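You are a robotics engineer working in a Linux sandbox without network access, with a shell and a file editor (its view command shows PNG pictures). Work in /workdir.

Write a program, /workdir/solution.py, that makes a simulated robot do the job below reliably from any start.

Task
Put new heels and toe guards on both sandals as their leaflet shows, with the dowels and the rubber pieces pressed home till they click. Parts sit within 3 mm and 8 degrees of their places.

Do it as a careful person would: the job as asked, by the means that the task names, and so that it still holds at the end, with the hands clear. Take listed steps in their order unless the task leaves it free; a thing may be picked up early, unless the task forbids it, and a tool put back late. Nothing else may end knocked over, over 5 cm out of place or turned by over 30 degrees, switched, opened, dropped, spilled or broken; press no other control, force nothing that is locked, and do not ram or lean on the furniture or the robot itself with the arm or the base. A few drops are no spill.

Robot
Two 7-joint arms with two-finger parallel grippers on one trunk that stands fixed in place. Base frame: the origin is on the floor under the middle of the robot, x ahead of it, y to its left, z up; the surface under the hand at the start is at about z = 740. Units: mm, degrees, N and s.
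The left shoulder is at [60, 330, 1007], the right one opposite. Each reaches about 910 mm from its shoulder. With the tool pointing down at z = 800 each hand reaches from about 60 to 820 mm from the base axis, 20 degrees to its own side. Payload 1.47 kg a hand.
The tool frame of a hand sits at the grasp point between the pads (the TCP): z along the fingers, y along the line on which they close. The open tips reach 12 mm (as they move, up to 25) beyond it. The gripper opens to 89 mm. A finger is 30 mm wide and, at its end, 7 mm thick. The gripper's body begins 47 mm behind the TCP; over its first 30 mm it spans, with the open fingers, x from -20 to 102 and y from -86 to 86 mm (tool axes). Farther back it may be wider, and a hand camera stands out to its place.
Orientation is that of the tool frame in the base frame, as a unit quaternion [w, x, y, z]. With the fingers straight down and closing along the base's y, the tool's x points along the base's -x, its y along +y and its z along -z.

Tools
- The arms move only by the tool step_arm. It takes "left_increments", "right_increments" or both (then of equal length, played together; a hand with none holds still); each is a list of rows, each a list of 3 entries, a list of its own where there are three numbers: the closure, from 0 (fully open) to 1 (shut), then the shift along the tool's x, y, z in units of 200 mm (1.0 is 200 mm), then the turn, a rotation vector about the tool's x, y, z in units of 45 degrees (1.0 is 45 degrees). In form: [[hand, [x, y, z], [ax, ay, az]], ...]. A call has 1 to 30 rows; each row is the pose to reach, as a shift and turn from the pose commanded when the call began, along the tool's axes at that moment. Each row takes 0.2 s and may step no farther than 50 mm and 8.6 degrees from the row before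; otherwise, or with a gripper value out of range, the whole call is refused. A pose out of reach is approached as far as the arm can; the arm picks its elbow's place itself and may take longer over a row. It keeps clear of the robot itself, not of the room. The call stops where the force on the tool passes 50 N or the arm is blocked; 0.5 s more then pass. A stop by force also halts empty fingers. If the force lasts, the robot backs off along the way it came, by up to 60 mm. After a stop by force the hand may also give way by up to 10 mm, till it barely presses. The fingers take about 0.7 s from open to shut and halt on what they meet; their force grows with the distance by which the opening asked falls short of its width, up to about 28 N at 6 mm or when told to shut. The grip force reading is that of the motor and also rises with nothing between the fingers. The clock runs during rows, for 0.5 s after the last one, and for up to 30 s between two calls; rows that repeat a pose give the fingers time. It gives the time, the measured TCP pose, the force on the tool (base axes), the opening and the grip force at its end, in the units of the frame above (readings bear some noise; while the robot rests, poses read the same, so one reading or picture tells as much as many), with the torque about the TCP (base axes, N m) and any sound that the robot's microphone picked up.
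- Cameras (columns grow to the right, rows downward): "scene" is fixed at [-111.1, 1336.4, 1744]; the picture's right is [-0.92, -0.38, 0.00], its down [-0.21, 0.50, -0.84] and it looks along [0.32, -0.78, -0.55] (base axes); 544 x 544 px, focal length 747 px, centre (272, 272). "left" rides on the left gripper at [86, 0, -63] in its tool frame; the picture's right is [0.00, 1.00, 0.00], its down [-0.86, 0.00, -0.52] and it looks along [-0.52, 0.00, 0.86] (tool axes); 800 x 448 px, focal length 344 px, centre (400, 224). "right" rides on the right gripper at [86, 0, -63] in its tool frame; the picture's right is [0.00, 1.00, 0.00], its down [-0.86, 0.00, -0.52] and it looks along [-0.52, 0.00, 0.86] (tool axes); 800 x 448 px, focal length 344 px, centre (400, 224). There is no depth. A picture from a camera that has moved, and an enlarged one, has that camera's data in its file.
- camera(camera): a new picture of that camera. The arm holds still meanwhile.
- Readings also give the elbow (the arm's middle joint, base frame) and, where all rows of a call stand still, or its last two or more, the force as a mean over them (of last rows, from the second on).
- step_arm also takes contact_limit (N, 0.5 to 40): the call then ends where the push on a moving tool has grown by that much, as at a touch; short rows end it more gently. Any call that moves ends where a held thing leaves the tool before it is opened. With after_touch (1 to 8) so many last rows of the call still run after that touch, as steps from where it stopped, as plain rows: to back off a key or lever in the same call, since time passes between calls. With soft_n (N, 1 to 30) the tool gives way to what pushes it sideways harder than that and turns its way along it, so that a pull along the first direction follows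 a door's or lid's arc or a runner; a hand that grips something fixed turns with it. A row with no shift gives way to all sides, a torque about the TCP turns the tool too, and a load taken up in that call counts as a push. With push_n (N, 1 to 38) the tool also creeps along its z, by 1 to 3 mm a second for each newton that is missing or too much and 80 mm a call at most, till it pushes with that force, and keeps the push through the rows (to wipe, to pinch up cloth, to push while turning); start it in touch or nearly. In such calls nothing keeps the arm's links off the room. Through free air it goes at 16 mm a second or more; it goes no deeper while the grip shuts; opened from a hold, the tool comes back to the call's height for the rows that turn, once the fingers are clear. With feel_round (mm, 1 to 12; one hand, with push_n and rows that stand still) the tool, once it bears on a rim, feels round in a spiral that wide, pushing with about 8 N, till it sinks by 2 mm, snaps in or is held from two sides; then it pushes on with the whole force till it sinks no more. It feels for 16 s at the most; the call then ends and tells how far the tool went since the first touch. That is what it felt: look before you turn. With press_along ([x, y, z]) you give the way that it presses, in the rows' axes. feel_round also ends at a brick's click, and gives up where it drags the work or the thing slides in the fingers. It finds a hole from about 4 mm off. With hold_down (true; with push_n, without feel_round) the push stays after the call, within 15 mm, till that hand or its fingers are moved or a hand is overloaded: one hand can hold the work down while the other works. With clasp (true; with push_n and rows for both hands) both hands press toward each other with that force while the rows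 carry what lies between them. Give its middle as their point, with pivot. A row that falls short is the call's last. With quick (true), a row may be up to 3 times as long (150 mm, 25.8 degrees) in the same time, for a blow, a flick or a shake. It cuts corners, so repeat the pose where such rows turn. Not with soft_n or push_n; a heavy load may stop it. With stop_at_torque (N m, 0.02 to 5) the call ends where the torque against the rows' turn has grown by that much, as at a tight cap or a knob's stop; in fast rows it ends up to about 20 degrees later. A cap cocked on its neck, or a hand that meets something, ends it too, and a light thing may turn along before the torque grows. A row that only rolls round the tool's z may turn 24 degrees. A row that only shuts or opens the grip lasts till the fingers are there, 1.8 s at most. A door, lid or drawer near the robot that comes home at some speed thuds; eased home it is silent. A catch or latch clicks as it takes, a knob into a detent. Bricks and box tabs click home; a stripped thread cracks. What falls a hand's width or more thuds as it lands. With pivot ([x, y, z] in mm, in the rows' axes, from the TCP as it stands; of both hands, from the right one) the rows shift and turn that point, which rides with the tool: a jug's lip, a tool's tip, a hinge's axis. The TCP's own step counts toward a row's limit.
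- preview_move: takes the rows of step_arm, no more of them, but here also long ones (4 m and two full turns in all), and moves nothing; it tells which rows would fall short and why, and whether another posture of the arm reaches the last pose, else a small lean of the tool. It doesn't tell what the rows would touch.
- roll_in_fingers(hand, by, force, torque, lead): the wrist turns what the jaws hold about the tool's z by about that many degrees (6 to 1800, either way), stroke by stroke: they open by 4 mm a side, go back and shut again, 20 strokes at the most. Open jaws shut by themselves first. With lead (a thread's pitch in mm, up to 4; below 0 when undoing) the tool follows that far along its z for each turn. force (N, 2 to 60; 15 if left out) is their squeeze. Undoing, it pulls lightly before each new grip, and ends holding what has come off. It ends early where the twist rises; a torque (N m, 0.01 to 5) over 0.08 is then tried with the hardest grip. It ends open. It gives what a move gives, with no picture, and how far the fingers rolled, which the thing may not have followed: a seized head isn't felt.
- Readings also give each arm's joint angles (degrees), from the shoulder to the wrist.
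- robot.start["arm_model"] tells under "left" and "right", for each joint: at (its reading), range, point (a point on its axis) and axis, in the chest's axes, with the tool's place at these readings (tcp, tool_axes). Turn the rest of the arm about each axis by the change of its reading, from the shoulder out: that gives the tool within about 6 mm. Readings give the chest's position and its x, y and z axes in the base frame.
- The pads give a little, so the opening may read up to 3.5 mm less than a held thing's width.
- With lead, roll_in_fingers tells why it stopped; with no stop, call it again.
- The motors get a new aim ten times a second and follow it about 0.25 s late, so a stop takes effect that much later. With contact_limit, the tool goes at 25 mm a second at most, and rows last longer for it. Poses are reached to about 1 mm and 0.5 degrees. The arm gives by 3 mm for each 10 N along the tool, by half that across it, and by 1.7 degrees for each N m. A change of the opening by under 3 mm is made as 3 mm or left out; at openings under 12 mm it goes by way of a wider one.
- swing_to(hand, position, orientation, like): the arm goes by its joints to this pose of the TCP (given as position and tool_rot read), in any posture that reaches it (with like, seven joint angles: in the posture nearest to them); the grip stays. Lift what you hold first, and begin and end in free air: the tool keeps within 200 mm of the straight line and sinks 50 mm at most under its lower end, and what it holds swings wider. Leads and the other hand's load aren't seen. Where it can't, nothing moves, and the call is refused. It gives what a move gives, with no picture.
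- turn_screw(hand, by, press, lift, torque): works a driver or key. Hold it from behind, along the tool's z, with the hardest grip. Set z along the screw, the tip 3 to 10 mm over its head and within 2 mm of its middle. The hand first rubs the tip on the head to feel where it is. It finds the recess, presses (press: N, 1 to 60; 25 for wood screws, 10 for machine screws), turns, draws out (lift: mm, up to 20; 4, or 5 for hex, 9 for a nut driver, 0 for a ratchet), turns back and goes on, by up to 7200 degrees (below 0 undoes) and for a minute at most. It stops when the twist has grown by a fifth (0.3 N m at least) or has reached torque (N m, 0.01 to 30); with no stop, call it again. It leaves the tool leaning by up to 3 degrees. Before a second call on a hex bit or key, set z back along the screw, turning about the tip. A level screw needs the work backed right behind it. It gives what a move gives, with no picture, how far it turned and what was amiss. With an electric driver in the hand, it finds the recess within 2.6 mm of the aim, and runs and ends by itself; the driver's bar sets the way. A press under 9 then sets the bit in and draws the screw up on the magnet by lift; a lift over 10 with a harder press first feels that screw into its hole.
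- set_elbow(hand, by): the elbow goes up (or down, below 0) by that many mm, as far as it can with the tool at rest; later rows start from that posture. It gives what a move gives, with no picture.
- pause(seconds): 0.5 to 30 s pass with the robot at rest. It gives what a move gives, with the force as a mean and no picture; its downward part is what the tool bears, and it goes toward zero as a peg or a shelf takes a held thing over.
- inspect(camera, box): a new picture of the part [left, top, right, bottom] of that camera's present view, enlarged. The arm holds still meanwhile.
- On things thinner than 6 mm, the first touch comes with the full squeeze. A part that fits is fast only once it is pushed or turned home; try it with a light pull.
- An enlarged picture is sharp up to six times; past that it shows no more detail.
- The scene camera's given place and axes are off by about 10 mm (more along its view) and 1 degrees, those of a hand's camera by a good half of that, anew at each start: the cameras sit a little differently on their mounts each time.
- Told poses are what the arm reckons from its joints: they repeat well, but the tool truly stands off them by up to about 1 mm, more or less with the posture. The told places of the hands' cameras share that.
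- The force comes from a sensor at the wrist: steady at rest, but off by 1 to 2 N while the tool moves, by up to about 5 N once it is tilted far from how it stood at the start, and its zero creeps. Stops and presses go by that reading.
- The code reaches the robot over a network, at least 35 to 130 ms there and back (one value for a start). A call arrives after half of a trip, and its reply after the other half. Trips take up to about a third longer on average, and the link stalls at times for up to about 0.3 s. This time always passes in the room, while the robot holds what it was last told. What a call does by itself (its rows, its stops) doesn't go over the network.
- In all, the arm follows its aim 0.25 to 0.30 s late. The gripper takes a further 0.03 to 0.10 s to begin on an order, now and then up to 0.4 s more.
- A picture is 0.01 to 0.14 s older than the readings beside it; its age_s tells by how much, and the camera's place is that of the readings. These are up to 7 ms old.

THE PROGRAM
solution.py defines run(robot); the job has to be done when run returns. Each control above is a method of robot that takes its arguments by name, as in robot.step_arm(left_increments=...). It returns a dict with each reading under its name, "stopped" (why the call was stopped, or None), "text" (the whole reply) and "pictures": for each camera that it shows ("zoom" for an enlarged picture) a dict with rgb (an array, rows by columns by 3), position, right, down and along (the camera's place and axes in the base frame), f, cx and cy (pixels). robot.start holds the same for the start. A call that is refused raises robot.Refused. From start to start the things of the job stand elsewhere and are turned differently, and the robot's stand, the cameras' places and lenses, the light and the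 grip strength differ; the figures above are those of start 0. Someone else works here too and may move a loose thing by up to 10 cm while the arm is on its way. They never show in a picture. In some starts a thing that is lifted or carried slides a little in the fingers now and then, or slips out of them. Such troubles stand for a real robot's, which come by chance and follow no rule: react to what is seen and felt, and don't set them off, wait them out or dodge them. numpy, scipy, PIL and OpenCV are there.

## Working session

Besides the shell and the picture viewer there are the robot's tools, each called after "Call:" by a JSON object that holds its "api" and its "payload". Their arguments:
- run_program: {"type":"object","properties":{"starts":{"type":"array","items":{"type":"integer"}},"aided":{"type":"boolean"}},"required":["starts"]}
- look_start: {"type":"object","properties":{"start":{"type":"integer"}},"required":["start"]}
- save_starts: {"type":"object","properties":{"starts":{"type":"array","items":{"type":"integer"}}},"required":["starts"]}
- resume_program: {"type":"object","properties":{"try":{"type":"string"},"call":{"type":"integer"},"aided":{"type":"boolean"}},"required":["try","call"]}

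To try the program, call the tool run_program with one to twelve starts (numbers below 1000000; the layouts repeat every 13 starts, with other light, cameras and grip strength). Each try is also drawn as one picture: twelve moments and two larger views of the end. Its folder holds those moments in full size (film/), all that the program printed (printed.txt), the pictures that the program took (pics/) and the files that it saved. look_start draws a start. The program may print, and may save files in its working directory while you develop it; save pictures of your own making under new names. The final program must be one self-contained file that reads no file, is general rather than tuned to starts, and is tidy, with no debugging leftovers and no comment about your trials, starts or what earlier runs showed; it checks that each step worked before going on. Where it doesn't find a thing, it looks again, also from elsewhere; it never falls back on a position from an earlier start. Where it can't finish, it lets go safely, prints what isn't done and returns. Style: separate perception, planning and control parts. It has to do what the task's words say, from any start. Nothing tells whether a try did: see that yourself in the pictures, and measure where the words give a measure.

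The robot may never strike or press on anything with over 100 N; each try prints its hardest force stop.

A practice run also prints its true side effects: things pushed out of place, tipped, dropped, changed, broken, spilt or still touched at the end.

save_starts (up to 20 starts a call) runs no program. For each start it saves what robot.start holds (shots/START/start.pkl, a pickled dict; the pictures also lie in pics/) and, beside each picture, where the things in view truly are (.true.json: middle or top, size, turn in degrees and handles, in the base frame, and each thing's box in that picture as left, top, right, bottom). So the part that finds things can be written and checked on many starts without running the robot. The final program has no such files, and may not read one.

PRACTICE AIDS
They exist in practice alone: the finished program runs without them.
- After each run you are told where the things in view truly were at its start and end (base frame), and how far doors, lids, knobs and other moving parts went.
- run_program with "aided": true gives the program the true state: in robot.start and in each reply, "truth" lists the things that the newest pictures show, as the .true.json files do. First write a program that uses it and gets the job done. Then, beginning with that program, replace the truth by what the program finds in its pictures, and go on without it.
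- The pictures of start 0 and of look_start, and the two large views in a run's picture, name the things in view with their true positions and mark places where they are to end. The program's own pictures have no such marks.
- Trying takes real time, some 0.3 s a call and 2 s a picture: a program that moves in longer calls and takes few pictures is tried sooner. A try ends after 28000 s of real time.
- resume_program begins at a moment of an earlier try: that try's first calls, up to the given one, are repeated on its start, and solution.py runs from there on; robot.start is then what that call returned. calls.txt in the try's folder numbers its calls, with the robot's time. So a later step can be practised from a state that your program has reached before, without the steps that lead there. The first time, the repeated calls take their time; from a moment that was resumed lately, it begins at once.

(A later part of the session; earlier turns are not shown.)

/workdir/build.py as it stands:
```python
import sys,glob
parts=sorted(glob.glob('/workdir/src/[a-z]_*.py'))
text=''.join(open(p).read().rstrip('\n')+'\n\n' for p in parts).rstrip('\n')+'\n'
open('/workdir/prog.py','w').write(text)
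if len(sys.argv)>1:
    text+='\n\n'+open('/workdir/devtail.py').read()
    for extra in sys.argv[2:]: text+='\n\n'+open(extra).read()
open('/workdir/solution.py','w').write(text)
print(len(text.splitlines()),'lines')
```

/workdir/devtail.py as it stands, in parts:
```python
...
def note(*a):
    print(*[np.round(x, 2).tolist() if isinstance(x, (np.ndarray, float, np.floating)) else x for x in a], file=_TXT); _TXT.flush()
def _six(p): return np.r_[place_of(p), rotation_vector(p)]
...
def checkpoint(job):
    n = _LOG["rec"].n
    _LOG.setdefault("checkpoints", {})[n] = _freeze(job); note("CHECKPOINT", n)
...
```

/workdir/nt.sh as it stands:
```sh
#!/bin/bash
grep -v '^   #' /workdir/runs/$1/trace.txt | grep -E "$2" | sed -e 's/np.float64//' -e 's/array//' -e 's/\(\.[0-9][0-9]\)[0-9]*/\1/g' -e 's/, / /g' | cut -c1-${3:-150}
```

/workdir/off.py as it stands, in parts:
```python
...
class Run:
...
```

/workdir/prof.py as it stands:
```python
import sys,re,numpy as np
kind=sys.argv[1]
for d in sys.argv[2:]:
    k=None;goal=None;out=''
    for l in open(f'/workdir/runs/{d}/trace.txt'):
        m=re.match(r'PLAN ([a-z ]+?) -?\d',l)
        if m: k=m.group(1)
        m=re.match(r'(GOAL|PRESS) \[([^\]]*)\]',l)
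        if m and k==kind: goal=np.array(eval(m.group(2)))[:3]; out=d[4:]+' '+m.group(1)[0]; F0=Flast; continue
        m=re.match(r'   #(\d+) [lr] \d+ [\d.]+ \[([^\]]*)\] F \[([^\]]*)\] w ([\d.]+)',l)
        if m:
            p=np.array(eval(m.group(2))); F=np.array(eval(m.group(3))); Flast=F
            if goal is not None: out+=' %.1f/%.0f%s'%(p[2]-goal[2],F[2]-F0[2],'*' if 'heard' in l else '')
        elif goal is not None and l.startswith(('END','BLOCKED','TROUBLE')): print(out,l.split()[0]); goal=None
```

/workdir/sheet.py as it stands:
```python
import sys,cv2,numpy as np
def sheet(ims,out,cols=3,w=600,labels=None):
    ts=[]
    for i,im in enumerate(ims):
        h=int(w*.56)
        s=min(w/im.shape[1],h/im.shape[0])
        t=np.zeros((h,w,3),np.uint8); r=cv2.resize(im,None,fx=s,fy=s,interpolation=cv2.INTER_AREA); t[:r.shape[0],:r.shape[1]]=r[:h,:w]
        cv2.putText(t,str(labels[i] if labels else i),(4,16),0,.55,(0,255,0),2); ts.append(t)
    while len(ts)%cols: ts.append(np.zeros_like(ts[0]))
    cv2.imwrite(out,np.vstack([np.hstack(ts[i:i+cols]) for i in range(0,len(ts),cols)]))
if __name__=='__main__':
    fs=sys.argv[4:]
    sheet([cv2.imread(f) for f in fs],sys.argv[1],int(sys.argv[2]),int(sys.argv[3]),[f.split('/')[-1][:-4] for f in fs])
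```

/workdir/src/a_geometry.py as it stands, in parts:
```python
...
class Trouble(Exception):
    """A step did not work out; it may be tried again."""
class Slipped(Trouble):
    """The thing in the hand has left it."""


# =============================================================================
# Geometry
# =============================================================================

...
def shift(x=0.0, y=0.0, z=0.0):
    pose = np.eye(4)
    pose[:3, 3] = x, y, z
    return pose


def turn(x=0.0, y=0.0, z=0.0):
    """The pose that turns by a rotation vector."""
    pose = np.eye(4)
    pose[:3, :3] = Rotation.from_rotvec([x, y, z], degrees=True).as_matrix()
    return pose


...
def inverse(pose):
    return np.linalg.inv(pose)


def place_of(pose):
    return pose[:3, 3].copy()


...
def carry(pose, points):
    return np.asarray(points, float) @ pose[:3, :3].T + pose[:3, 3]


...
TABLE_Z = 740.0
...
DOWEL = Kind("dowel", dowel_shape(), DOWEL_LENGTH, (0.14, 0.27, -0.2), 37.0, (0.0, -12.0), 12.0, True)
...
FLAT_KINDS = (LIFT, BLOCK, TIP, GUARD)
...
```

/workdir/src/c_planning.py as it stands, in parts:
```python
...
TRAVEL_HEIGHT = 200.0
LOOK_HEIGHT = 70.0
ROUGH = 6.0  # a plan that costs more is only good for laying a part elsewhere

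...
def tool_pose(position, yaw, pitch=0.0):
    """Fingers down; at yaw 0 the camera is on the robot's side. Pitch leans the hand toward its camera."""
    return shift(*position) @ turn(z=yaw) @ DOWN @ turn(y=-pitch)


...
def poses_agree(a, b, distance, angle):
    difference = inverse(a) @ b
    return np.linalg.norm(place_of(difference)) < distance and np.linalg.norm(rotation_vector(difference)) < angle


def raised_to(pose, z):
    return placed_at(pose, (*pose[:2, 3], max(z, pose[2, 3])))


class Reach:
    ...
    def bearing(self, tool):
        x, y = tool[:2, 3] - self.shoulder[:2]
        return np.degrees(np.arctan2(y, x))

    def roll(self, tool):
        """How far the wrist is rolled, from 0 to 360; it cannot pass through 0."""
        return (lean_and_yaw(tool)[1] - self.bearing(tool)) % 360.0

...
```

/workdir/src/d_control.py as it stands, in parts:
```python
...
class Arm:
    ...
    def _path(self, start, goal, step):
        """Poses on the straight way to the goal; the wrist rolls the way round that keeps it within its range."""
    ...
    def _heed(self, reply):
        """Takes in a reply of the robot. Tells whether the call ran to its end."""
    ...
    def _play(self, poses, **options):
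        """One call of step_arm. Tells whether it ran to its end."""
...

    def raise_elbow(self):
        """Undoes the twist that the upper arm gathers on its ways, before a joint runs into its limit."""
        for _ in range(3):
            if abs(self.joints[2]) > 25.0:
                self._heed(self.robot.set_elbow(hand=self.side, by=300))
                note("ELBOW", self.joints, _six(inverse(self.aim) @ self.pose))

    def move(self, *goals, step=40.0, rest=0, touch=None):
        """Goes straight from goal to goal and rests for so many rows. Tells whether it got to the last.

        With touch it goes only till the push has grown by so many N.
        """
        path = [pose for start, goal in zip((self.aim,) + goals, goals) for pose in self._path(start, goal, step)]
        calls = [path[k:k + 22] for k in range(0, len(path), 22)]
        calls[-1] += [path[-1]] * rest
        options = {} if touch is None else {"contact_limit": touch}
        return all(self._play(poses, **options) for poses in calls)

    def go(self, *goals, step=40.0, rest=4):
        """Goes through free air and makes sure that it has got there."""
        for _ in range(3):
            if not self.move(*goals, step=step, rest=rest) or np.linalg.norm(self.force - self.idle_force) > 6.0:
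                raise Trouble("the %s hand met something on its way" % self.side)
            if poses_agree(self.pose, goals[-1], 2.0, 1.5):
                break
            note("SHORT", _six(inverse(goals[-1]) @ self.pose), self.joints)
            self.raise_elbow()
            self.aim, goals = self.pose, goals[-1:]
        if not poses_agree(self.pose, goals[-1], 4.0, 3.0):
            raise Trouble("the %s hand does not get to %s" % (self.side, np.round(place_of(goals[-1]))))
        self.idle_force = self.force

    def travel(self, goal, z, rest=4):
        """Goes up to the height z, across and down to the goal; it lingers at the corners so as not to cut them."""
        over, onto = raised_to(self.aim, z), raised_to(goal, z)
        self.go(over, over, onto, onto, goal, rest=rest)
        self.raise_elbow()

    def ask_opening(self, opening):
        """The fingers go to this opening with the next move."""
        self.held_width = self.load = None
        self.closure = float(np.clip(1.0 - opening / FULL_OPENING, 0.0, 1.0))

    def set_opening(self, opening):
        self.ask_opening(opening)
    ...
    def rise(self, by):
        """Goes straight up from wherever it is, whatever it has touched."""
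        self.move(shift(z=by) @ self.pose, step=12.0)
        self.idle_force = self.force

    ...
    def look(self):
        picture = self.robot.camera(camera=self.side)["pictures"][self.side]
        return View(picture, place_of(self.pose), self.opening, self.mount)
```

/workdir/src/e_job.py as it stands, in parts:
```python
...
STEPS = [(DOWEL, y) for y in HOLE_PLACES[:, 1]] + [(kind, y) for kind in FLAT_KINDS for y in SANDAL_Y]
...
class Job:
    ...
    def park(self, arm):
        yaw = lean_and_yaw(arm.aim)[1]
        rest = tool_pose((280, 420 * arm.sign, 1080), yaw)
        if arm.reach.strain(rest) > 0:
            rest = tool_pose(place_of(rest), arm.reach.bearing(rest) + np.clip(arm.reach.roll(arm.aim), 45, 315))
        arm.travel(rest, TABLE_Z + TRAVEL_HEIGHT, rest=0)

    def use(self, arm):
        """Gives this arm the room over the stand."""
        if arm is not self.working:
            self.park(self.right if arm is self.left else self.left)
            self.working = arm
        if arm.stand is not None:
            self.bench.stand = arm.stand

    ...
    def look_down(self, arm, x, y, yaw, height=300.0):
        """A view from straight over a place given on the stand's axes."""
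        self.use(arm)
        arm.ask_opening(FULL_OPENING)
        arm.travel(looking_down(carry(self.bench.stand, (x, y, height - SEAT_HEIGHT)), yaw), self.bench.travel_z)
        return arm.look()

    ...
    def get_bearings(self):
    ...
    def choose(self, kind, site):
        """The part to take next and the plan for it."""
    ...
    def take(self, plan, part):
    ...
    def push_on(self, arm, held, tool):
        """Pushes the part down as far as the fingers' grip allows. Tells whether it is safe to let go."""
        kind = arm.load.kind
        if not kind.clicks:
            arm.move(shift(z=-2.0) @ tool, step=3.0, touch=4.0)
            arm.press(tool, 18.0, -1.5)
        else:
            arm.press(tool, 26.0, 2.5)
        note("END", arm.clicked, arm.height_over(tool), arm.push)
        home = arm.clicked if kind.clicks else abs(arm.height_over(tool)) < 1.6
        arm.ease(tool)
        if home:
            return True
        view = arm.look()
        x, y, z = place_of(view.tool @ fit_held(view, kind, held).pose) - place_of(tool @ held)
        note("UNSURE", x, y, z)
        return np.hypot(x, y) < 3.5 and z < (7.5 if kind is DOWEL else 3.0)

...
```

```bash
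cd /workdir; ./nt.sh 018_start8 "^(PLAN toe|SIGHT toe|HELD|BLOCKED|UNSURE|END|SHORT)" 160 | tail -26; python3 prof.py "toe guard" 018_start8;  python3 - <<'EOF'
from off import *
r=Run('018_start8'); ids=[]
for i,v in enumerate(r.log['views']):
    if i>r.n-9:
        print(i,v['caller'][-2],v['tcp'],[(t['centre'],t['yaw'],t['tilt'],t['foot_top_z']) for t in v['truth'] if t['name']=='toe guard']); ids.append(i)
EOF
```

```text
PLAN toe guard 60.0 right [550.13 -214.08 739.12 0.0 0.0 -78.44] (([0. 0. 0.]) (-90.09)) 0.0 False
SIGHT toe guard [549.67 -213.27 739.12 0.0 0.0 -78.66] 0.88 [0.49 0.89 -0.57]
HELD [0.74 -0.37 0.45 -0.17 -0.03 0.21] 0.87 TARGET [-0.12 0.46 0.0 0.0 0.0 -0.03] 0.9
END True 0.65 20.6
PLAN toe guard -60.0 right [451.5 -186.3 739.12 0.0 0.0 129.71] (([0. 0. 0.]) (-90.09)) 0.81 False
SIGHT toe guard [451.41 -185.78 739.12 0.0 0.0 129.9] 0.84 [0.49 0.92 -0.61]
HELD [-0.36 -0.36 2.35 -0.48 -0.83 0.49] 0.79 TARGET [0.22 0.26 0.0 0.0 0.0 0.01] 0.86
END False 1.54 28.0
UNSURE -0.14 0.98 3.05
BLOCKED 1.74 [-0.3 -0.1 0.6]
HELD [-0.31 1.14 3.87 0.86 -0.26 -0.03] 0.85 TARGET [0.28 0.42 0.0 0.0 0.0 0.01] 0.88
END False 2.88 28.4
UNSURE -0.11 0.22 3.11
BLOCKED 3.18 [0.1 2.4 0.8]
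HELD [-0.03 -0.09 -0.11 -0.18 -0.0 0.05] 0.88 TARGET [0.11 0.13 0.0 0.0 0.0 0.01] 0.85
END False 2.77 26.3
UNSURE 0.28 -0.31 3.09
BLOCKED 3.07 [0.2 0.3 0.6]
HELD [-0.02 -0.07 -0.09 -0.17 -0.01 0.04] 0.87 TARGET [0.25 0.37 0.0 0.0 0.0 0.06] 0.86
BLOCKED 7.49 [-1.5 -2.0 9.2]
HELD [-0.01 -0.03 -0.04 -0.1 -0.02 0.03] 0.88 TARGET [0.25 0.17 0.0 0.0 0.0 -0.0] 0.83
BLOCKED 7.64 [0.4 -0.8 7.0]
HELD [-0.01 -0.03 -0.05 -0.11 -0.01 0.03] 0.88 TARGET [0.32 0.49 0.0 0.0 0.0 0.06] 0.86
END False 2.83 28.0
UNSURE 0.77 0.18 3.32
BLOCKED 3.33 [2.4 3.6 -1.0]
start8 G 2.0/1 2.0/2 1.6/6 1.6/6 1.6/8 1.6/10 1.5/13 1.5/16 1.4/19 0.6/18* 0.6/21 END
start8 G 1.7/1 1.8/4 1.5/4 1.5/6 1.6/10 1.5/12 1.4/14 1.3/18 1.5/20 1.5/23 1.3/24 1.5/28 END
start8 G 6.6/1 6.8/2 3.7/1 3.2/2 3.1/4 3.1/7 3.1/9 3.0/12 3.0/15 3.0/18 3.0/20 3.1/23 3.0/24 3.0/25 2.9/28 END
start8 G 6.6/1 5.4/1 3.3/-0 3.0/2 2.9/3 2.9/6 2.8/8 2.8/11 2.7/13 2.8/16 2.8/18 2.7/20 2.7/24 2.8/26 END
start8 G 7.7/0 7.6/4 7.6/5 7.5/6 7.5/9 BLOCKED
start8 G 7.8/1 7.8/2 7.7/7 7.6/7 BLOCKED
start8 G 5.3/-2 5.4/0 4.0/0 3.0/2 3.0/4 3.0/7 3.0/7 2.9/10 2.9/13 3.0/16 2.9/18 2.8/20 2.9/23 2.8/24 2.8/28 END
58 push_on [559.6 -70.3 877.8] [([560.0, -71.0, 860.0], -90.0, 1, [854.0, 866.0]), ([560.0, 50.0, 858.0], -90.0, 0, [853.0, 864.0])]
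59 line_up [ 560.  -115.9  905.6] [([560.0, -116.0, 888.0], -90.0, 1, [882.0, 893.0]), ([560.0, 50.0, 858.0], -90.0, 0, [853.0, 864.0])]
60 push_on [559.9 -69.6 877.8] [([560.0, -70.0, 860.0], -90.0, 1, [854.0, 866.0]), ([560.0, 50.0, 858.0], -90.0, 0, [853.0, 864.0])]
61 line_up [ 560.3 -115.9  905.4] [([560.0, -116.0, 888.0], -90.0, 1, [882.0, 893.0]), ([560.0, 50.0, 858.0], -90.0, 0, [853.0, 864.0])]
62 line_up [ 560.3 -116.6  905.4] [([560.0, -117.0, 887.0], -90.0, 1, [882.0, 893.0]), ([560.0, 50.0, 858.0], -90.0, 0, [853.0, 864.0])]
63 line_up [ 560.2 -116.2  905.2] [([560.0, -117.0, 887.0], -90.0, 1, [882.0, 893.0]), ([560.0, 50.0, 858.0], -90.0, 0, [853.0, 864.0])]
64 push_on [559.1 -70.3 878. ] [([559.0, -71.0, 860.0], -90.0, 1, [855.0, 866.0]), ([560.0, 50.0, 858.0], -90.0, 0, [853.0, 864.0])]
65 fit [560.5 -71.8 939.2] [([561.0, -72.0, 925.0], -90.0, 1, [919.0, 931.0]), ([560.0, 50.0, 858.0], -90.0, 0, [853.0, 864.0])]
```

```bash
cd /workdir; cat > t10.py <<'EOF'
from off import *
import re
K={k.name:k for k in (P.DOWEL,)+P.FLAT_KINDS}
def held_views(d):
    r=Run(d); txt=open(r.d+'/trace.txt').read().split('\n'); kind=None; at={}
    for l in txt:
        m=re.match(r'PLAN ([a-z ]+?) -?\d',l)
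        if m: kind=K[m.group(1)]; first=True
        m=re.match(r'   #(\d+) camera',l)
        if m: at[int(m.group(1))]=kind
    for i,v in enumerate(r.log['views']):
        if v['caller'][-2] in ('enter','set_on','line_up'):
            k=at[v['picture']['n']]; f=[f for f in r.log['fits'] if f['view']==i][0]
            yield r,i,k,f['start']
if __name__=='__main__':
  for d in sys.argv[1:]:
    n=0;prev=-5
    for r,i,k,start in held_views(d):
        again=r.log['views'][i-1]['caller'][-2] in ('line_up','push_on'); n+=not again
        c=P.carry(start,k.shape.middle); T=[t for t in r.log['views'][i]['truth'] if t['name']==k.name]
        if not T: print(d,i,k.name,'none'); continue
        t=min(T,key=lambda t:np.linalg.norm(t['centre']-c)); e=t['centre']-c
        if not again and (np.linalg.norm(e)>1.9 or 1<t['tilt']<179): print(d,'carry',n,'view',i,k.name,e.round(1),'tilt',t['tilt'])
EOF
python3 t10.py $(cd runs; ls -d 018_*); for s in 8 9 12 13; do echo == $s; grep -B7 -m1 "TROUBLE" runs/018_start$s/trace.txt | cut -c1-190 | sed 's/^ *//'; ./nt.sh 018_start$s "^STOCK heel (lift|block)" 150 | tail -2; done;  for s in 5 7 9 12 13; do echo $s $(./nt.sh 018_start$s "^(BLOCKED|UNSURE|PRESS|SHORT|PLAN.*True)" 60 | cut -d' ' -f1-2); done
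```

```text
018_start11 carry 8 view 39 heel block [-1.7  0.5 -6.2] tilt 1
018_start12 carry 7 view 38 heel block [-1.8 -0.5 -0.3] tilt 0
018_start5 carry 1 view 18 dowel [0.1 1.1 1.7] tilt 0
018_start7 carry 7 view 39 heel block [-0.9  0.6 -4.1] tilt 0
018_start7 carry 10 view 48 heel tip [-3.8 -0.1 -0.3] tilt 1
018_start8 carry 8 view 42 heel block [ 1.1  0.1 -1.8] tilt 1
018_start8 carry 11 view 52 toe guard [ 0.3 -1.1  1.8] tilt 0
018_start8 carry 12 view 55 toe guard [-0.4 -0.1  3.7] tilt 0
018_start9 carry 7 view 38 heel block [ 1.7 -0.9 -0.1] tilt 0
== 8
#182 l 16 297.7 [327.1, 242.8, 833.2] F [0.0, 0.3, 0.3] w 68.6 j7 -59.0 
#183 camera {'camera': 'left'}
SIGHT heel lift [326.7, 245.92, 739.21, 0.0, 0.0, -86.87] 0.89 [0.07000000029802322, 0.12999999523162842, -0.05000000074505806]
#184 l 1 298.8 [327.2, 242.8, 833.2] F [0.0, 0.3, 0.0] w 68.6 j7 -59.0 
#185 l 15 302.4 [327.2, 243.0, 762.7] F [0.1, 0.0, 0.3] w 68.6 j7 -62.9 
#186 l 1 304.0 [327.8, 242.6, 764.4] F [-0.3, 0.9, 6.2] w 0.0 j7 -62.4 
#187 l 1 305.9 [328.1, 242.7, 764.2] F [0.0, 0.2, 0.1] w 69.3 j7 -62.6 
TROUBLE the fingers shut to 0.0 mm, not to 52.7
STOCK heel lift [([227.5 243.8 -94.8] 0.85)] 0
STOCK heel block [([544.6 136.0 -141.3] 0.91) ([445.5 193.1 -157.7] 0.88)] 0
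== 9
PLAN heel lift 60.0 left [299.25, 238.67, 739.87, 0.0, 0.0, 155.22] (array([0., 0., 0.]), np.float64(90.11794127774074)) 0.82 False
#161 l 22 252.9 [303.8, 222.2, 939.5] F [0.8, -1.0, 0.5] w 71.6 j7 70.6 
#162 l 9 255.3 [300.3, 237.6, 833.3] F [0.4, -0.7, 0.6] w 71.6 j7 74.8 
#163 camera {'camera': 'left'}
SIGHT heel lift [299.6, 239.14, 739.87, 0.0, 0.0, 155.33] 0.96 [0.029999999329447746, 0.17000000178813934, 0.2199999988079071]
#164 l 1 256.3 [301.4, 238.4, 833.5] F [0.2, -0.8, 0.8] w 71.6 j7 74.6 
#165 l 15 260.1 [302.0, 238.0, 765.9] F [1.1, -0.7, 1.8] w 71.6 j7 76.0 ['stopped in row 15 (left hand): the force on the tool changed by as much as was asked; the commanded pose now l']
TROUBLE something is in the fingers' way to the heel lift
STOCK heel lift [([235.4 244.9 156.8] 0.94) ([349.6 147.0 -44.7] 0.91)] 0
STOCK heel block [([263.7 154.1 13.3] 0.97) ([454.0 182.6 61.3] 0.87)] 0
== 12
#166 l 16 255.7 [288.3, 129.0, 833.1] F [0.3, 0.0, -0.2] w 71.6 j7 -38.8 
#167 set_elbow {'hand': 'left', 'by': 300}
ELBOW [37.7, -18.8, 4.0, 160.7, 1.9, 38.0, -28.0] [0.15, 0.23, 0.08, 0.22, 0.13, -0.03]
#168 camera {'camera': 'left'}
SIGHT heel lift [289.34, 129.47, 739.93, 0.0, 0.0, 21.92] 0.89 [0.03999999910593033, 0.11999999731779099, 0.009999999776482582]
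#169 l 1 258.1 [288.4, 128.9, 833.1] F [0.5, 0.0, 0.0] w 71.6 j7 -28.1 
#170 l 15 261.9 [288.3, 128.4, 766.0] F [0.5, 0.4, 2.0] w 72.1 j7 -27.4 ['stopped in row 15 (left hand): the force on the tool changed by as much as was asked; the commanded pose now l']
TROUBLE something is in the fingers' way to the heel lift
STOCK heel lift [([236.5 147.6 23.6] 0.93) ([274.5 221.6 51.0] 0.9)] 0
STOCK heel block [([527.6 193.6 167.2] 0.95) ([386.2 143.2 -160.8] 0.92)] 0
== 13
#203 camera {'camera': 'left'}
SIGHT heel block [555.27, 140.16, 739.82, 0.0, 0.0, -68.05] 0.9 [0.3499999940395355, 0.23999999463558197, -0.7900000214576721]
#204 l 1 349.5 [556.2, 137.9, 890.8] F [-0.2, 0.0, 0.2] w 68.0 j7 124.8 
#205 l 22 354.5 [556.2, 137.3, 785.4] F [0.0, -0.2, 0.2] w 68.0 j7 121.7 
#206 l 2 355.5 [556.3, 137.5, 775.5] F [-0.3, 0.0, 0.1] w 68.0 j7 121.3 
#207 l 1 357.0 [556.2, 137.6, 775.6] F [-0.4, 0.1, 0.2] w 0.0 j7 121.3 
#208 l 1 358.4 [556.2, 137.5, 775.6] F [-0.2, 0.2, 0.2] w 68.0 j7 121.3 
TROUBLE the fingers shut to 0.0 mm, not to 52.2
STOCK heel lift [] 0
STOCK heel block [([553.8 218.8 -77.1] 0.9)] 0
5 SHORT [0.35 SHORT [0.66
7 BLOCKED 10.35 BLOCKED 9.44 BLOCKED 9.8 SHORT [1.39 SHORT [-3.99
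9 SHORT [-0.21
12 SHORT [-1.59 SHORT [-0.26 SHORT [-1.66 SHORT [-0.67 PRESS [554.23 PRESS [554.11
13 SHORT [1.93 SHORT [1.12 SHORT [-0.56 SHORT [0.88
```

```bash
cd /workdir; ./nt.sh 018_start7 "^(CAL|SIGHT dowel|HELD|BLOCKED|INSPECT dowel)" 130 | head -21; python3 prof.py dowel 018_start7; python3 prof.py "toe guard" 018_start12;  ./nt.sh 018_start12 "^(HELD|UNSURE|INSPECT toe)" 130 | tail -6; grep -h -A0 "^SHORT" runs/018_start{5,7,9,12,13}/trace.txt | cut -c1-110
```

```text
CAL right [4 4 4 4 4 4] [-0.56 7.12 -10.58 0.29 0.51 -0.5] [430.1 39.12 815.17 0.0 0.0 0.15] 0.09
CAL left [4 4 4 4 4 4] [2.25 -9.83 1.21 -0.19 -0.13 -0.57] [430.03 39.97 815.1 0.0 0.0 0.0] 0.08
SIGHT dowel [333.97 -25.41 745.23 -0.07 0.24 88.15] 0.78
HELD [-0.02 -0.22 -0.36 0.1 0.13 -0.0] 0.92 TARGET [0.29 0.18 0.0 0.0 0.0 -0.0] 0.81
BLOCKED 10.35 [-0.8 0.9 8.3]
HELD [0.37 -0.41 -0.33 -0.1 -0.37 -0.0] 0.89 TARGET [0.01 0.05 0.0 0.0 0.0 -0.0] 0.85
INSPECT dowel [-0.01 0.03 -0.17 1.02 -0.28 -0.0] 0.81 [-0.28 -0.96 55.82]
SIGHT dowel [335.43 19.49 745.15 0.01 0.34 88.15] 0.77
HELD [0.28 0.06 -0.27 0.1 0.19 -0.0] 0.91 TARGET [0.04 -0.06 0.0 0.0 0.0 -0.0] 0.85
BLOCKED 9.44 [-1.9 2.2 9.1]
HELD [1.08 0.01 0.01 0.11 -0.14 0.0] 0.9 TARGET [0.13 0.24 0.0 0.0 0.0 -0.0] 0.88
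BLOCKED 9.8 [-1.3 2.5 8.4]
HELD [1.27 0.11 -0.01 0.26 -0.26 0.0] 0.91 TARGET [0.22 0.04 0.0 0.0 0.0 -0.0] 0.86
INSPECT dowel [0.03 -0.15 -0.08 0.37 0.24 -0.0] 0.85 [0.27 -0.5 55.92]
SIGHT dowel [336.91 64.4 745.12 -0.12 0.28 88.15] 0.78
HELD [-0.34 0.55 -0.05 -0.18 0.42 -0.0] 0.88 TARGET [0.12 0.22 0.0 0.0 0.0 -0.0] 0.82
INSPECT dowel [0.06 -0.07 0.26 0.26 0.2 -0.0] 0.81 [0.25 -0.32 56.26]
SIGHT dowel [338.25 109.34 745.07 -0.15 0.55 88.15] 0.8
HELD [-0.54 0.15 0.05 0.08 0.36 -0.0] 0.87 TARGET [-0.01 0.0 0.0 0.0 0.0 -0.0] 0.88
INSPECT dowel [-0.07 -0.02 0.03 0.45 0.3 0.0] 0.83 [0.23 -0.47 56.03]
HELD [0.52 0.62 0.14 -0.09 0.05 0.07] 0.87 TARGET [0.24 -0.56 0.0 0.0 0.0 0.94] 0.77
start7 G 10.4/1 10.4/2 10.4/6 10.4/8 BLOCKED
start7 G 9.7/1 9.7/2 7.6/2 7.0/3 4.7/5 4.2/6 3.8/8 2.7/11 0.0/8 -1.4/9* -1.7/12 END
start7 G 10.0/1 10.1/2 9.7/5 9.4/9 BLOCKED
start7 G 10.0/0 10.0/2 9.9/6 9.8/8 BLOCKED
start7 G 7.2/1 7.2/3 6.8/4 5.3/4 4.5/6 3.9/9 3.2/11 2.9/13 -1.0/9* -1.2/13 END
start7 G 9.2/1 8.5/2 7.2/4 6.1/4 5.6/5 5.3/6 4.6/8 3.9/12 0.8/8* -0.5/10 END
start7 G 8.6/0 8.7/2 7.8/4 7.4/5 5.9/4 5.4/6 5.0/8 4.3/10 3.9/12 -0.2/9* -0.4/12 END
start12 G 6.7/0 5.5/0 3.6/0 2.5/0 2.5/2 2.3/4 2.2/6 2.2/8 2.1/11 2.0/14 2.0/14 1.7/17 1.0/18* 1.0/21 END
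start12 P 1.2/1 1.1/4 1.0/7 0.9/12 0.8/15 0.8/18 0.8/22 0.7/23 0.4/28 0.4/31 0.4/35 0.4/38 0.4/41 END
start12 G 6.2/1 4.8/0 3.3/0 2.1/0 1.7/3 1.7/5 1.8/6 1.7/9 1.6/11 1.5/14 1.4/14 1.3/18 0.2/20* 0.2/22 END
start12 P 1.0/0 0.8/5 0.7/9 0.7/12 0.6/17 0.5/20 0.5/24 0.5/28 0.4/31 0.4/34 0.3/38 END
HELD [-0.59 -0.56 0.65 -0.37 -0.04 0.46] 0.94 TARGET [0.58 -0.35 0.0 0.0 0.0 1.16] 0.71
HELD [-1.68 0.07 0.46 -0.23 0.3 0.05] 0.91 TARGET [0.33 -0.12 0.0 0.0 0.0 -0.3] 0.75
HELD [1.22 -0.06 0.46 -0.72 -0.27 0.44] 0.84 TARGET [-0.24 0.52 0.0 0.0 0.0 0.08] 0.83
INSPECT toe guard [-0.38 -1.21 2.94 -2.08 1.03 0.18] 0.92 [-0.2 -0.85 12.93]
HELD [1.07 0.48 0.05 -0.54 -0.35 -1.13] 0.84 TARGET [-0.11 0.49 0.0 0.0 0.0 0.05] 0.84
INSPECT toe guard [-0.3 -1.44 2.68 -2.14 0.77 0.95] 0.95 [-0.17 -1.07 12.67]
SHORT [0.35, 2.1, -0.0, 0.0, -0.0, -0.74] [27.6, 21.7, 31.0, 102.2, -12.6, 59.6, 154.5]
--
SHORT [0.66, 0.16, 2.4, -0.0, 0.21, -0.08] [25.9, 17.1, 30.1, 108.0, -10.5, 58.0, 150.4]
--
SHORT [1.39, 2.23, -0.46, -0.16, 0.04, 1.1] [6.5, 2.8, 12.5, 148.3, -1.1, 28.9, 83.6]
--
SHORT [-3.99, 1.66, 0.94, 0.13, 0.19, 0.87] [0.4, 27.5, 7.8, 101.3, -4.7, 51.6, 117.8]
--
SHORT [-0.21, 0.71, -1.87, -0.24, 0.08, -0.01] [14.5, -21.1, 36.8, 149.6, 17.0, 48.9, -50.4]
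--
SHORT [-1.59, 2.95, -0.42, -0.11, 0.04, -0.57] [30.8, -36.3, -3.9, 172.5, -3.3, 43.7, -8.4]
--
SHORT [-0.26, -3.33, -0.3, -0.06, -0.26, -1.27] [38.2, 4.9, 9.8, 119.7, -1.1, 55.6, -38.9]
--
SHORT [-1.66, -6.71, 0.8, -0.08, 0.4, 0.97] [22.9, -53.6, -25.5, 134.6, -20.0, 95.9, -85.7]
--
SHORT [-0.67, 1.98, -0.1, 0.06, 0.08, -0.11] [28.9, 42.0, 18.6, 68.0, -13.3, 72.1, 136.8]
--
SHORT [1.93, -1.35, -0.53, -0.41, 0.04, -0.62] [14.2, 15.6, -1.2, 118.9, 0.1, 45.1, 116.4]
--
SHORT [1.12, -1.65, -0.91, 0.17, -0.01, 0.13] [23.8, 2.5, 22.9, 123.9, -1.5, 53.9, -42.6]
--
SHORT [-0.56, 1.99, 0.31, 0.1, 0.06, -0.48] [30.0, -29.6, 14.3, 167.3, 10.8, 42.0, -30.4]
--
SHORT [0.88, -1.81, 0.7, 0.08, -0.08, 0.16] [6.5, -50.8, -16.5, 136.3, -12.8, 93.4, -94.1]
```

```bash
cd /workdir; python3 - <<'EOF'
p='src/d_control.py'; s=open(p).read()
a=s.index('    def raise_elbow('); b=s.index('    def move(')
s=s[:a]+'''    def raise_elbow(self):
        """Brings the elbow back up where it has wandered off to the side on the arm's ways."""
        across = turn(z=self.reach.bearing(self.aim))[:3, 1]
        for _ in range(3):
            if abs(np.dot(self.readings[self.side + "_elbow"] - self.reach.shoulder, across)) > 75.0:
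                self._heed(self.robot.set_elbow(hand=self.side, by=300))
                note("ELBOW", self.joints, _six(inverse(self.aim) @ self.pose))

    def swing(self, goal, joints=None):
        """Goes by its joints to a pose high in free air; without joints to go by, in its plainest posture."""
        if joints is None:
            joints = [-self.sign * self.reach.bearing(goal), 0, 0, 110, 0, 75, self.sign * (self.reach.roll(goal) - 180)]
        x, y, z, w = Rotation.from_matrix(goal[:3, :3]).as_quat().tolist()
        self._heed(self.robot.swing_to(hand=self.side, position=place_of(goal).tolist(), orientation=[w, x, y, z],
                                       like=[float(angle) for angle in joints]))
        note("SWING", _six(inverse(goal) @ self.pose), self.joints)
        self.aim = goal if poses_agree(goal, self.pose, 2.0, 1.5) else self.pose
        self.idle_force = self.force

'''+s[b:]
a=s.index('    def go('); b=s.index('    def ask_opening(')
s=s[:a]+'''    def go(self, *goals, step=40.0, rest=4):
        """Goes through free air and makes sure that it has got there."""
        for _ in range(3):
            if not self.move(*goals, step=step, rest=rest) or np.linalg.norm(self.force - self.idle_force) > 6.0:
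                raise Trouble("the %s hand met something on its way" % self.side)
            if not poses_agree(self.pose, goals[-1], 1.5, 1.0):
                self._play([self.aim] * 3)
            if poses_agree(self.pose, goals[-1], 2.0, 1.5):
                self.idle_force = self.force
                return
            note("SHORT", _six(inverse(goals[-1]) @ self.pose), self.joints)
            self.aim, goals = self.pose, goals[-1:]
        raise OutOfReach("the %s hand does not get to %s" % (self.side, np.round(place_of(goals[-1]))))

    def travel(self, goal, z, rest=4):
        """Goes up to the height z, across and down to the goal; it lingers at the corners so as not to cut them."""
        over, onto = raised_to(self.aim, z), raised_to(goal, z)
        try:
            self.go(over, over, onto, onto, goal, rest=rest)
        except OutOfReach:
            self.move(raised_to(self.pose, TABLE_Z + SWING_HEIGHT))
            self.swing(raised_to(goal, TABLE_Z + SWING_HEIGHT))
            self.go(goal, rest=rest)
        self.raise_elbow()

'''+s[b:]
open(p,'w').write(s)
p='src/a_geometry.py'; s=open(p).read()
s=s.replace('''    """The thing in the hand has left it."""
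''','''    """The thing in the hand has left it."""


class OutOfReach(Trouble):
    """The arm cannot follow."""
''')
open(p,'w').write(s)
p='src/c_planning.py'; s=open(p).read()
s=s.replace("LOOK_HEIGHT = 70.0\n","SWING_HEIGHT = 280.0\n")
open(p,'w').write(s)
p='src/e_job.py'; s=open(p).read()
s=s.replace("rest = tool_pose((280, 420 * arm.sign, 1080), yaw)","rest = tool_pose((450, 500 * arm.sign, 1020), yaw)")
s=s.replace("arm.travel(rest, TABLE_Z + TRAVEL_HEIGHT, rest=0)","arm.travel(rest, rest[2, 3], rest=0)")
s=s.replace("return np.hypot(x, y) < 3.5 and z < (7.5 if kind is DOWEL else 3.0)","return np.hypot(x, y) < 3.5 and z < (7.5 if kind is DOWEL else 4.8)")
open(p,'w').write(s)
EOF
cat > ex/drop.py <<'EOF'
def experiment(robot):
    rng = np.random.default_rng(int(robot.start["left_position"][0] * 10))
    job = Job(robot); job.get_bearings(); bench = job.bench
    for kind, y in STEPS:
        try:
            site = bench.site(kind, y)
            (plan, part), aside = job.choose(kind, site)
            job.take(plan, part); arm = plan.arm
            top = raised_to(arm.aim, bench.travel_z); end = raised_to(plan.target @ inverse(plan.held), bench.travel_z)
            path = arm._path(top, end, 20.0); t = rng.uniform(-0.5, 1.0)
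            if t < 0: arm.go(raised_to(arm.aim, bench.travel_z + 150 * t), rest=0)
            else: arm.go(top, path[int(t * len(path))], rest=0)
            arm.ask_opening(arm.opening + 14); arm.move(shift(*rng.uniform(-15, 15, 2)) @ arm.aim, step=5.0, rest=3)
            note("DROP", kind.name, round(t, 2), _six(arm.pose)[:3])
        except Trouble as e:
            note("TROUBLE", e); job.working.rise(40.0)
    checkpoint(job)
    seen = {}
    for arm, x, y in ((job.left, -100, 0), (job.left, -100, 170), (job.left, 30, 170), (job.left, 160, 170), (job.left, 30, 0), (job.left, 160, 0),
                      (job.right, -100, -170), (job.right, 30, -170), (job.right, 160, -170)):
        job.look_down(arm, x, y, 270 * arm.sign)
        for t in robot.truth:
            if t["name"] in [k.name for k in FLAT_KINDS + (DOWEL,)]: seen[t["name"], tuple(t["centre"])] = t
    for (name, c), t in sorted(seen.items(), key=lambda item: item[0][1][1]):
        note("REST", name, np.array(c) - place_of(bench.stand) + (0, 0, 75), "tilt", t["tilt"], "yaw", t["yaw"], np.array(t["foot_top_z"]) - 740)
        if c[2] < 700: continue
        arm = job.left if c[1] > bench.stand[1, 3] - 30 else job.right
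        job.use(arm)
        for yaw in (90, 200):
            try:
                arm.travel(tool_pose((c[0], c[1], max(c[2] + 90, 890)), yaw * arm.sign, -5), bench.travel_z); arm.look()
            except Trouble as e: note("TROUBLE", e)
EOF
python3 build.py dev ex/drop.py; python3 -c "import solution"
```

```text
1588 lines
```

Call:
{"api": "run_program", "payload": {"starts": [1,3,6,7,12], "aided": true}}

```text
start 1: the program ran to its end; ended at 351 s after 166 calls; force stops 0; side effects: sd tip1 on the floor; picture: runs/019_start1/film.png
truly, at the start (base frame, mm): heel lift middle [409.0, 157.0, 744.0], turned -111.0 degrees; heel block middle [502.0, 147.0, 755.0], turned -82.0 degrees; heel lift middle [414.0, 245.0, 744.0], turned 16.0 degrees; heel block middle [649.0, 150.0, 755.0], turned 63.0 degrees; dowel middle [379.0, 59.0, 773.0], turned -104.0 degrees; dowel middle [368.0, 15.0, 773.0], turned -104.0 degrees; heel tip middle [541.0, -199.0, 745.0], turned -105.0 degrees; toe guard middle [427.0, -142.0, 745.0], turned -93.0 degrees; dowel middle [357.0, -28.0, 773.0], turned -104.0 degrees; dowel middle [346.0, -72.0, 773.0], turned -104.0 degrees; heel tip middle [662.0, -207.0, 745.0], turned 156.0 degrees; toe guard middle [462.0, -232.0, 745.0], turned 86.0 degrees; dowel block middle [362.0, -7.0, 751.0], turned -104.0 degrees; battery pack middle [400.0, 350.0, 751.0], turned -90.0 degrees; phone middle [510.0, 350.0, 779.0], turned -90.0 degrees; foam cover middle [580.0, 315.0, 766.0], turned -90.0 degrees
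truly, at the end (base frame, mm): heel lift middle [340.0, 183.0, 744.0], turned -111.0 degrees; heel block middle [568.0, 185.0, 755.0], turned -42.0 degrees; heel block middle [584.0, -27.0, 765.0], turned 122.0 degrees; dowel middle [393.0, 41.0, 790.0], turned -103.0 degrees; dowel middle [393.0, -1.0, 745.0], turned -11.0 degrees; heel tip middle [551.0, -147.0, 763.0], turned 16.0 degrees; toe guard middle [397.0, -158.0, 745.0], turned -36.0 degrees; dowel middle [450.0, 22.0, 778.0], turned -92.0 degrees; dowel middle [360.0, -60.0, 790.0], turned -103.0 degrees; heel tip middle [148.0, -1845.0, 5.0], turned 108.0 degrees; toe guard middle [485.0, -179.0, 745.0], turned -147.0 degrees; dowel block middle [362.0, -7.0, 751.0], turned -104.0 degrees; sandal leaflet middle [824.0, 25.0, 873.0], turned -87.0 degrees; foam cover middle [580.0, 315.0, 766.0], turned -90.0 degrees; upper pole middle [650.0, 305.0, 781.0], turned -90.0 degrees; phone middle [510.0, 350.0, 779.0], turned -90.0 degrees
EXC Refused('it found no way there; nothing moved') ['look_down', 'travel', 'swing', 'call', 'call', '_answer']
calls 165 real 238

start 3: the program ran to its end; ended at 324 s after 157 calls; force stops 0; side effects: sd toe0 on the floor; picture: runs/019_start3/film.png
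truly, at the start (base frame, mm): heel lift middle [255.0, 199.0, 744.0], turned -8.0 degrees; heel block middle [482.0, 148.0, 755.0], turned 5.0 degrees; heel lift middle [379.0, 177.0, 744.0], turned -39.0 degrees; heel block middle [563.0, 202.0, 755.0], turned -173.0 degrees; dowel middle [318.0, 78.0, 773.0], turned -91.0 degrees; dowel middle [317.0, 33.0, 773.0], turned -91.0 degrees; heel tip middle [405.0, -239.0, 745.0], turned -154.0 degrees; toe guard middle [236.0, -128.0, 745.0], turned -98.0 degrees; dowel middle [316.0, -12.0, 773.0], turned -91.0 degrees; dowel middle [315.0, -57.0, 773.0], turned -91.0 degrees; heel tip middle [587.0, -197.0, 745.0], turned 40.0 degrees; toe guard middle [497.0, -188.0, 745.0], turned -83.0 degrees; dowel block middle [316.0, 10.0, 751.0], turned -91.0 degrees; phone middle [410.0, 350.0, 779.0], turned -90.0 degrees; foam cover middle [480.0, 315.0, 766.0], turned -90.0 degrees; sandal leaflet middle [719.0, 67.0, 873.0], turned -89.0 degrees
truly, at the end (base frame, mm): heel lift middle [278.0, 142.0, 744.0], turned -26.0 degrees; heel block middle [575.0, 135.0, 755.0], turned -2.0 degrees; heel lift middle [336.0, 125.0, 750.0], turned -179.0 degrees; heel block middle [539.0, 254.0, 769.0], turned -172.0 degrees; dowel middle [328.0, 43.0, 790.0], turned -100.0 degrees; dowel middle [329.0, 13.0, 790.0], turned -105.0 degrees; heel tip middle [385.0, -158.0, 749.0], turned -150.0 degrees; toe guard middle [-136.0, -775.0, 5.0], turned -107.0 degrees; dowel middle [315.0, -11.0, 773.0], turned -106.0 degrees; dowel middle [447.0, -40.0, 755.0], turned -35.0 degrees; heel tip middle [555.0, -163.0, 745.0], turned 146.0 degrees; toe guard middle [558.0, -32.0, 757.0], turned -23.0 degrees; sandal leaflet middle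 [719.0, 67.0, 873.0], turned -89.0 degrees; dowel block middle [316.0, 10.0, 751.0], turned -91.0 degrees; upper pole middle [550.0, 305.0, 781.0], turned -90.0 degrees; foam cover middle [480.0, 315.0, 766.0], turned -90.0 degrees
EXC Refused('it found no way there; nothing moved') ['look_down', 'travel', 'swing', 'call', 'call', '_answer']
calls 156 real 221

start 6: the program ran to its end; ended at 334 s after 160 calls; force stops 0; side effects: none; picture: runs/019_start6/film.png
truly, at the start (base frame, mm): heel lift middle [311.0, 53.0, 744.0], turned 71.0 degrees; heel block middle [421.0, 50.0, 755.0], turned -122.0 degrees; heel lift middle [302.0, 151.0, 744.0], turned -147.0 degrees; heel block middle [509.0, 54.0, 755.0], turned -85.0 degrees; dowel middle [281.0, -21.0, 773.0], turned -78.0 degrees; dowel middle [291.0, -65.0, 773.0], turned -78.0 degrees; heel tip middle [431.0, -300.0, 745.0], turned -149.0 degrees; toe guard middle [290.0, -293.0, 745.0], turned -155.0 degrees; dowel middle [300.0, -109.0, 773.0], turned -78.0 degrees; dowel middle [310.0, -153.0, 773.0], turned -78.0 degrees; heel tip middle [529.0, -291.0, 745.0], turned -140.0 degrees; toe guard middle [358.0, -264.0, 745.0], turned -91.0 degrees; dowel block middle [296.0, -87.0, 751.0], turned -78.0 degrees; phone middle [410.0, 250.0, 779.0], turned -90.0 degrees; foam cover middle [480.0, 215.0, 766.0], turned -90.0 degrees; upper pole middle [550.0, 205.0, 781.0], turned -90.0 degrees
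truly, at the end (base frame, mm): heel lift middle [377.0, -51.0, 819.0], turned -87.0 degrees; heel block middle [399.0, 62.0, 755.0], turned -129.0 degrees; heel lift middle [338.0, -93.0, 762.0], turned 173.0 degrees; heel block middle [480.0, 43.0, 755.0], turned -35.0 degrees; dowel middle [290.0, -38.0, 790.0], turned -78.0 degrees; dowel middle [290.0, -65.0, 773.0], turned -78.0 degrees; heel tip middle [420.0, -169.0, 827.0], turned -88.0 degrees; toe guard middle [316.0, -208.0, 756.0], turned -14.0 degrees; dowel middle [378.0, -66.0, 841.0], turned 139.0 degrees; dowel middle [310.0, -152.0, 773.0], turned -63.0 degrees; toe guard middle [404.0, -343.0, 745.0], turned -93.0 degrees; dowel block middle [296.0, -87.0, 751.0], turned -78.0 degrees; sandal leaflet middle [700.0, -45.0, 873.0], turned -89.0 degrees; foam cover middle [480.0, 215.0, 766.0], turned -90.0 degrees; upper pole middle [550.0, 205.0, 781.0], turned -90.0 degrees; phone middle [410.0, 250.0, 779.0], turned -90.0 degrees
EXC Refused('it found no way there; nothing moved') ['look_down', 'travel', 'swing', 'call', 'call', '_answer']
calls 159 real 226

start 7: the program ran to its end; ended at 317 s after 154 calls; force stops 1, the hardest at 50 N; side effects: none; picture: runs/019_start7/film.png
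truly, at the start (base frame, mm): heel lift middle [288.0, 195.0, 744.0], turned -5.0 degrees; heel block middle [599.0, 174.0, 755.0], turned 64.0 degrees; heel lift middle [413.0, 206.0, 744.0], turned -115.0 degrees; heel block middle [623.0, 266.0, 755.0], turned -161.0 degrees; dowel middle [338.0, 109.0, 773.0], turned -92.0 degrees; dowel middle [337.0, 64.0, 773.0], turned -92.0 degrees; heel tip middle [444.0, -113.0, 745.0], turned 6.0 degrees; toe guard middle [362.0, -167.0, 745.0], turned -1.0 degrees; dowel middle [335.0, 19.0, 773.0], turned -92.0 degrees; dowel middle [334.0, -26.0, 773.0], turned -92.0 degrees; heel tip middle [562.0, -160.0, 745.0], turned 62.0 degrees; toe guard middle [290.0, -88.0, 745.0], turned -87.0 degrees; dowel block middle [336.0, 42.0, 751.0], turned -92.0 degrees; phone middle [460.0, 400.0, 779.0], turned -90.0 degrees; battery pack middle [350.0, 400.0, 751.0], turned -90.0 degrees; foam cover middle [530.0, 365.0, 766.0], turned -90.0 degrees
truly, at the end (base frame, mm): heel lift middle [338.0, 171.0, 744.0], turned 0.0 degrees; heel block middle [662.0, 230.0, 765.0], turned 121.0 degrees; heel lift middle [413.0, 208.0, 744.0], turned -128.0 degrees; heel block middle [607.0, 307.0, 760.0], turned -87.0 degrees; dowel middle [338.0, 109.0, 773.0], turned -92.0 degrees; dowel middle [337.0, 64.0, 773.0], turned -92.0 degrees; heel tip middle [633.0, -156.0, 763.0], turned -126.0 degrees; toe guard middle [565.0, -28.0, 858.0], turned -100.0 degrees; dowel middle [335.0, 19.0, 773.0], turned -92.0 degrees; dowel middle [354.0, 4.0, 790.0], turned -90.0 degrees; heel tip middle [481.0, -178.0, 745.0], turned -64.0 degrees; toe guard middle [340.0, -85.0, 745.0], turned -87.0 degrees; sandal leaflet middle [784.0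, 40.0, 873.0], turned -90.0 degrees; dowel block middle [336.0, 42.0, 751.0], turned -92.0 degrees; upper pole middle [600.0, 355.0, 781.0], turned -90.0 degrees; foam cover middle [530.0, 365.0, 766.0], turned -90.0 degrees
EXC Refused('it found no way there; nothing moved') ['look_down', 'travel', 'swing', 'call', 'call', '_answer']
calls 153 real 218

start 12: the program ran to its end; ended at 328 s after 162 calls; force stops 0; side effects: sd tip0 on the floor; picture: runs/019_start12/film.png
truly, at the start (base frame, mm): heel lift middle [273.0, 220.0, 744.0], turned -39.0 degrees; heel block middle [387.0, 143.0, 755.0], turned 109.0 degrees; heel lift middle [288.0, 129.0, 744.0], turned -68.0 degrees; heel block middle [528.0, 193.0, 755.0], turned 77.0 degrees; dowel middle [289.0, 53.0, 773.0], turned -92.0 degrees; dowel middle [287.0, 8.0, 773.0], turned -92.0 degrees; heel tip middle [479.0, -185.0, 745.0], turned -101.0 degrees; toe guard middle [374.0, -218.0, 745.0], turned -69.0 degrees; dowel middle [286.0, -37.0, 773.0], turned -92.0 degrees; dowel middle [284.0, -82.0, 773.0], turned -92.0 degrees; heel tip middle [569.0, -225.0, 745.0], turned -147.0 degrees; toe guard middle [287.0, -192.0, 745.0], turned 76.0 degrees; phone middle [410.0, 350.0, 779.0], turned -90.0 degrees; foam cover middle [480.0, 315.0, 766.0], turned -90.0 degrees; microphone middle [480.0, 395.0, 786.0], turned -90.0 degrees; dowel block middle [287.0, -14.0, 751.0], turned -92.0 degrees
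truly, at the end (base frame, mm): heel lift middle [261.0, 228.0, 744.0], turned -20.0 degrees; heel block middle [347.0, 194.0, 765.0], turned -88.0 degrees; heel lift middle [320.0, 98.0, 750.0], turned -84.0 degrees; heel block middle [452.0, 261.0, 761.0], turned 19.0 degrees; dowel middle [288.0, 53.0, 773.0], turned -97.0 degrees; dowel middle [380.0, -59.0, 841.0], turned -91.0 degrees; heel tip middle [-761.0, -505.0, 5.0], turned 80.0 degrees; toe guard middle [440.0, -138.0, 751.0], turned -10.0 degrees; dowel middle [286.0, -37.0, 773.0], turned -75.0 degrees; dowel middle [283.0, -83.0, 773.0], turned -77.0 degrees; heel tip middle [342.0, -275.0, 745.0], turned 121.0 degrees; toe guard middle [334.0, -13.0, 766.0], turned -14.0 degrees; sandal leaflet middle [729.0, -18.0, 873.0], turned -90.0 degrees; dowel block middle [287.0, -15.0, 751.0], turned -92.0 degrees; upper pole middle [550.0, 305.0, 781.0], turned -90.0 degrees; foam cover middle [480.0, 315.0, 766.0], turned -90.0 degrees
EXC Refused('it found no way there; nothing moved') ['look_down', 'travel', 'swing', 'call', 'call', '_answer']
calls 161 real 226
```

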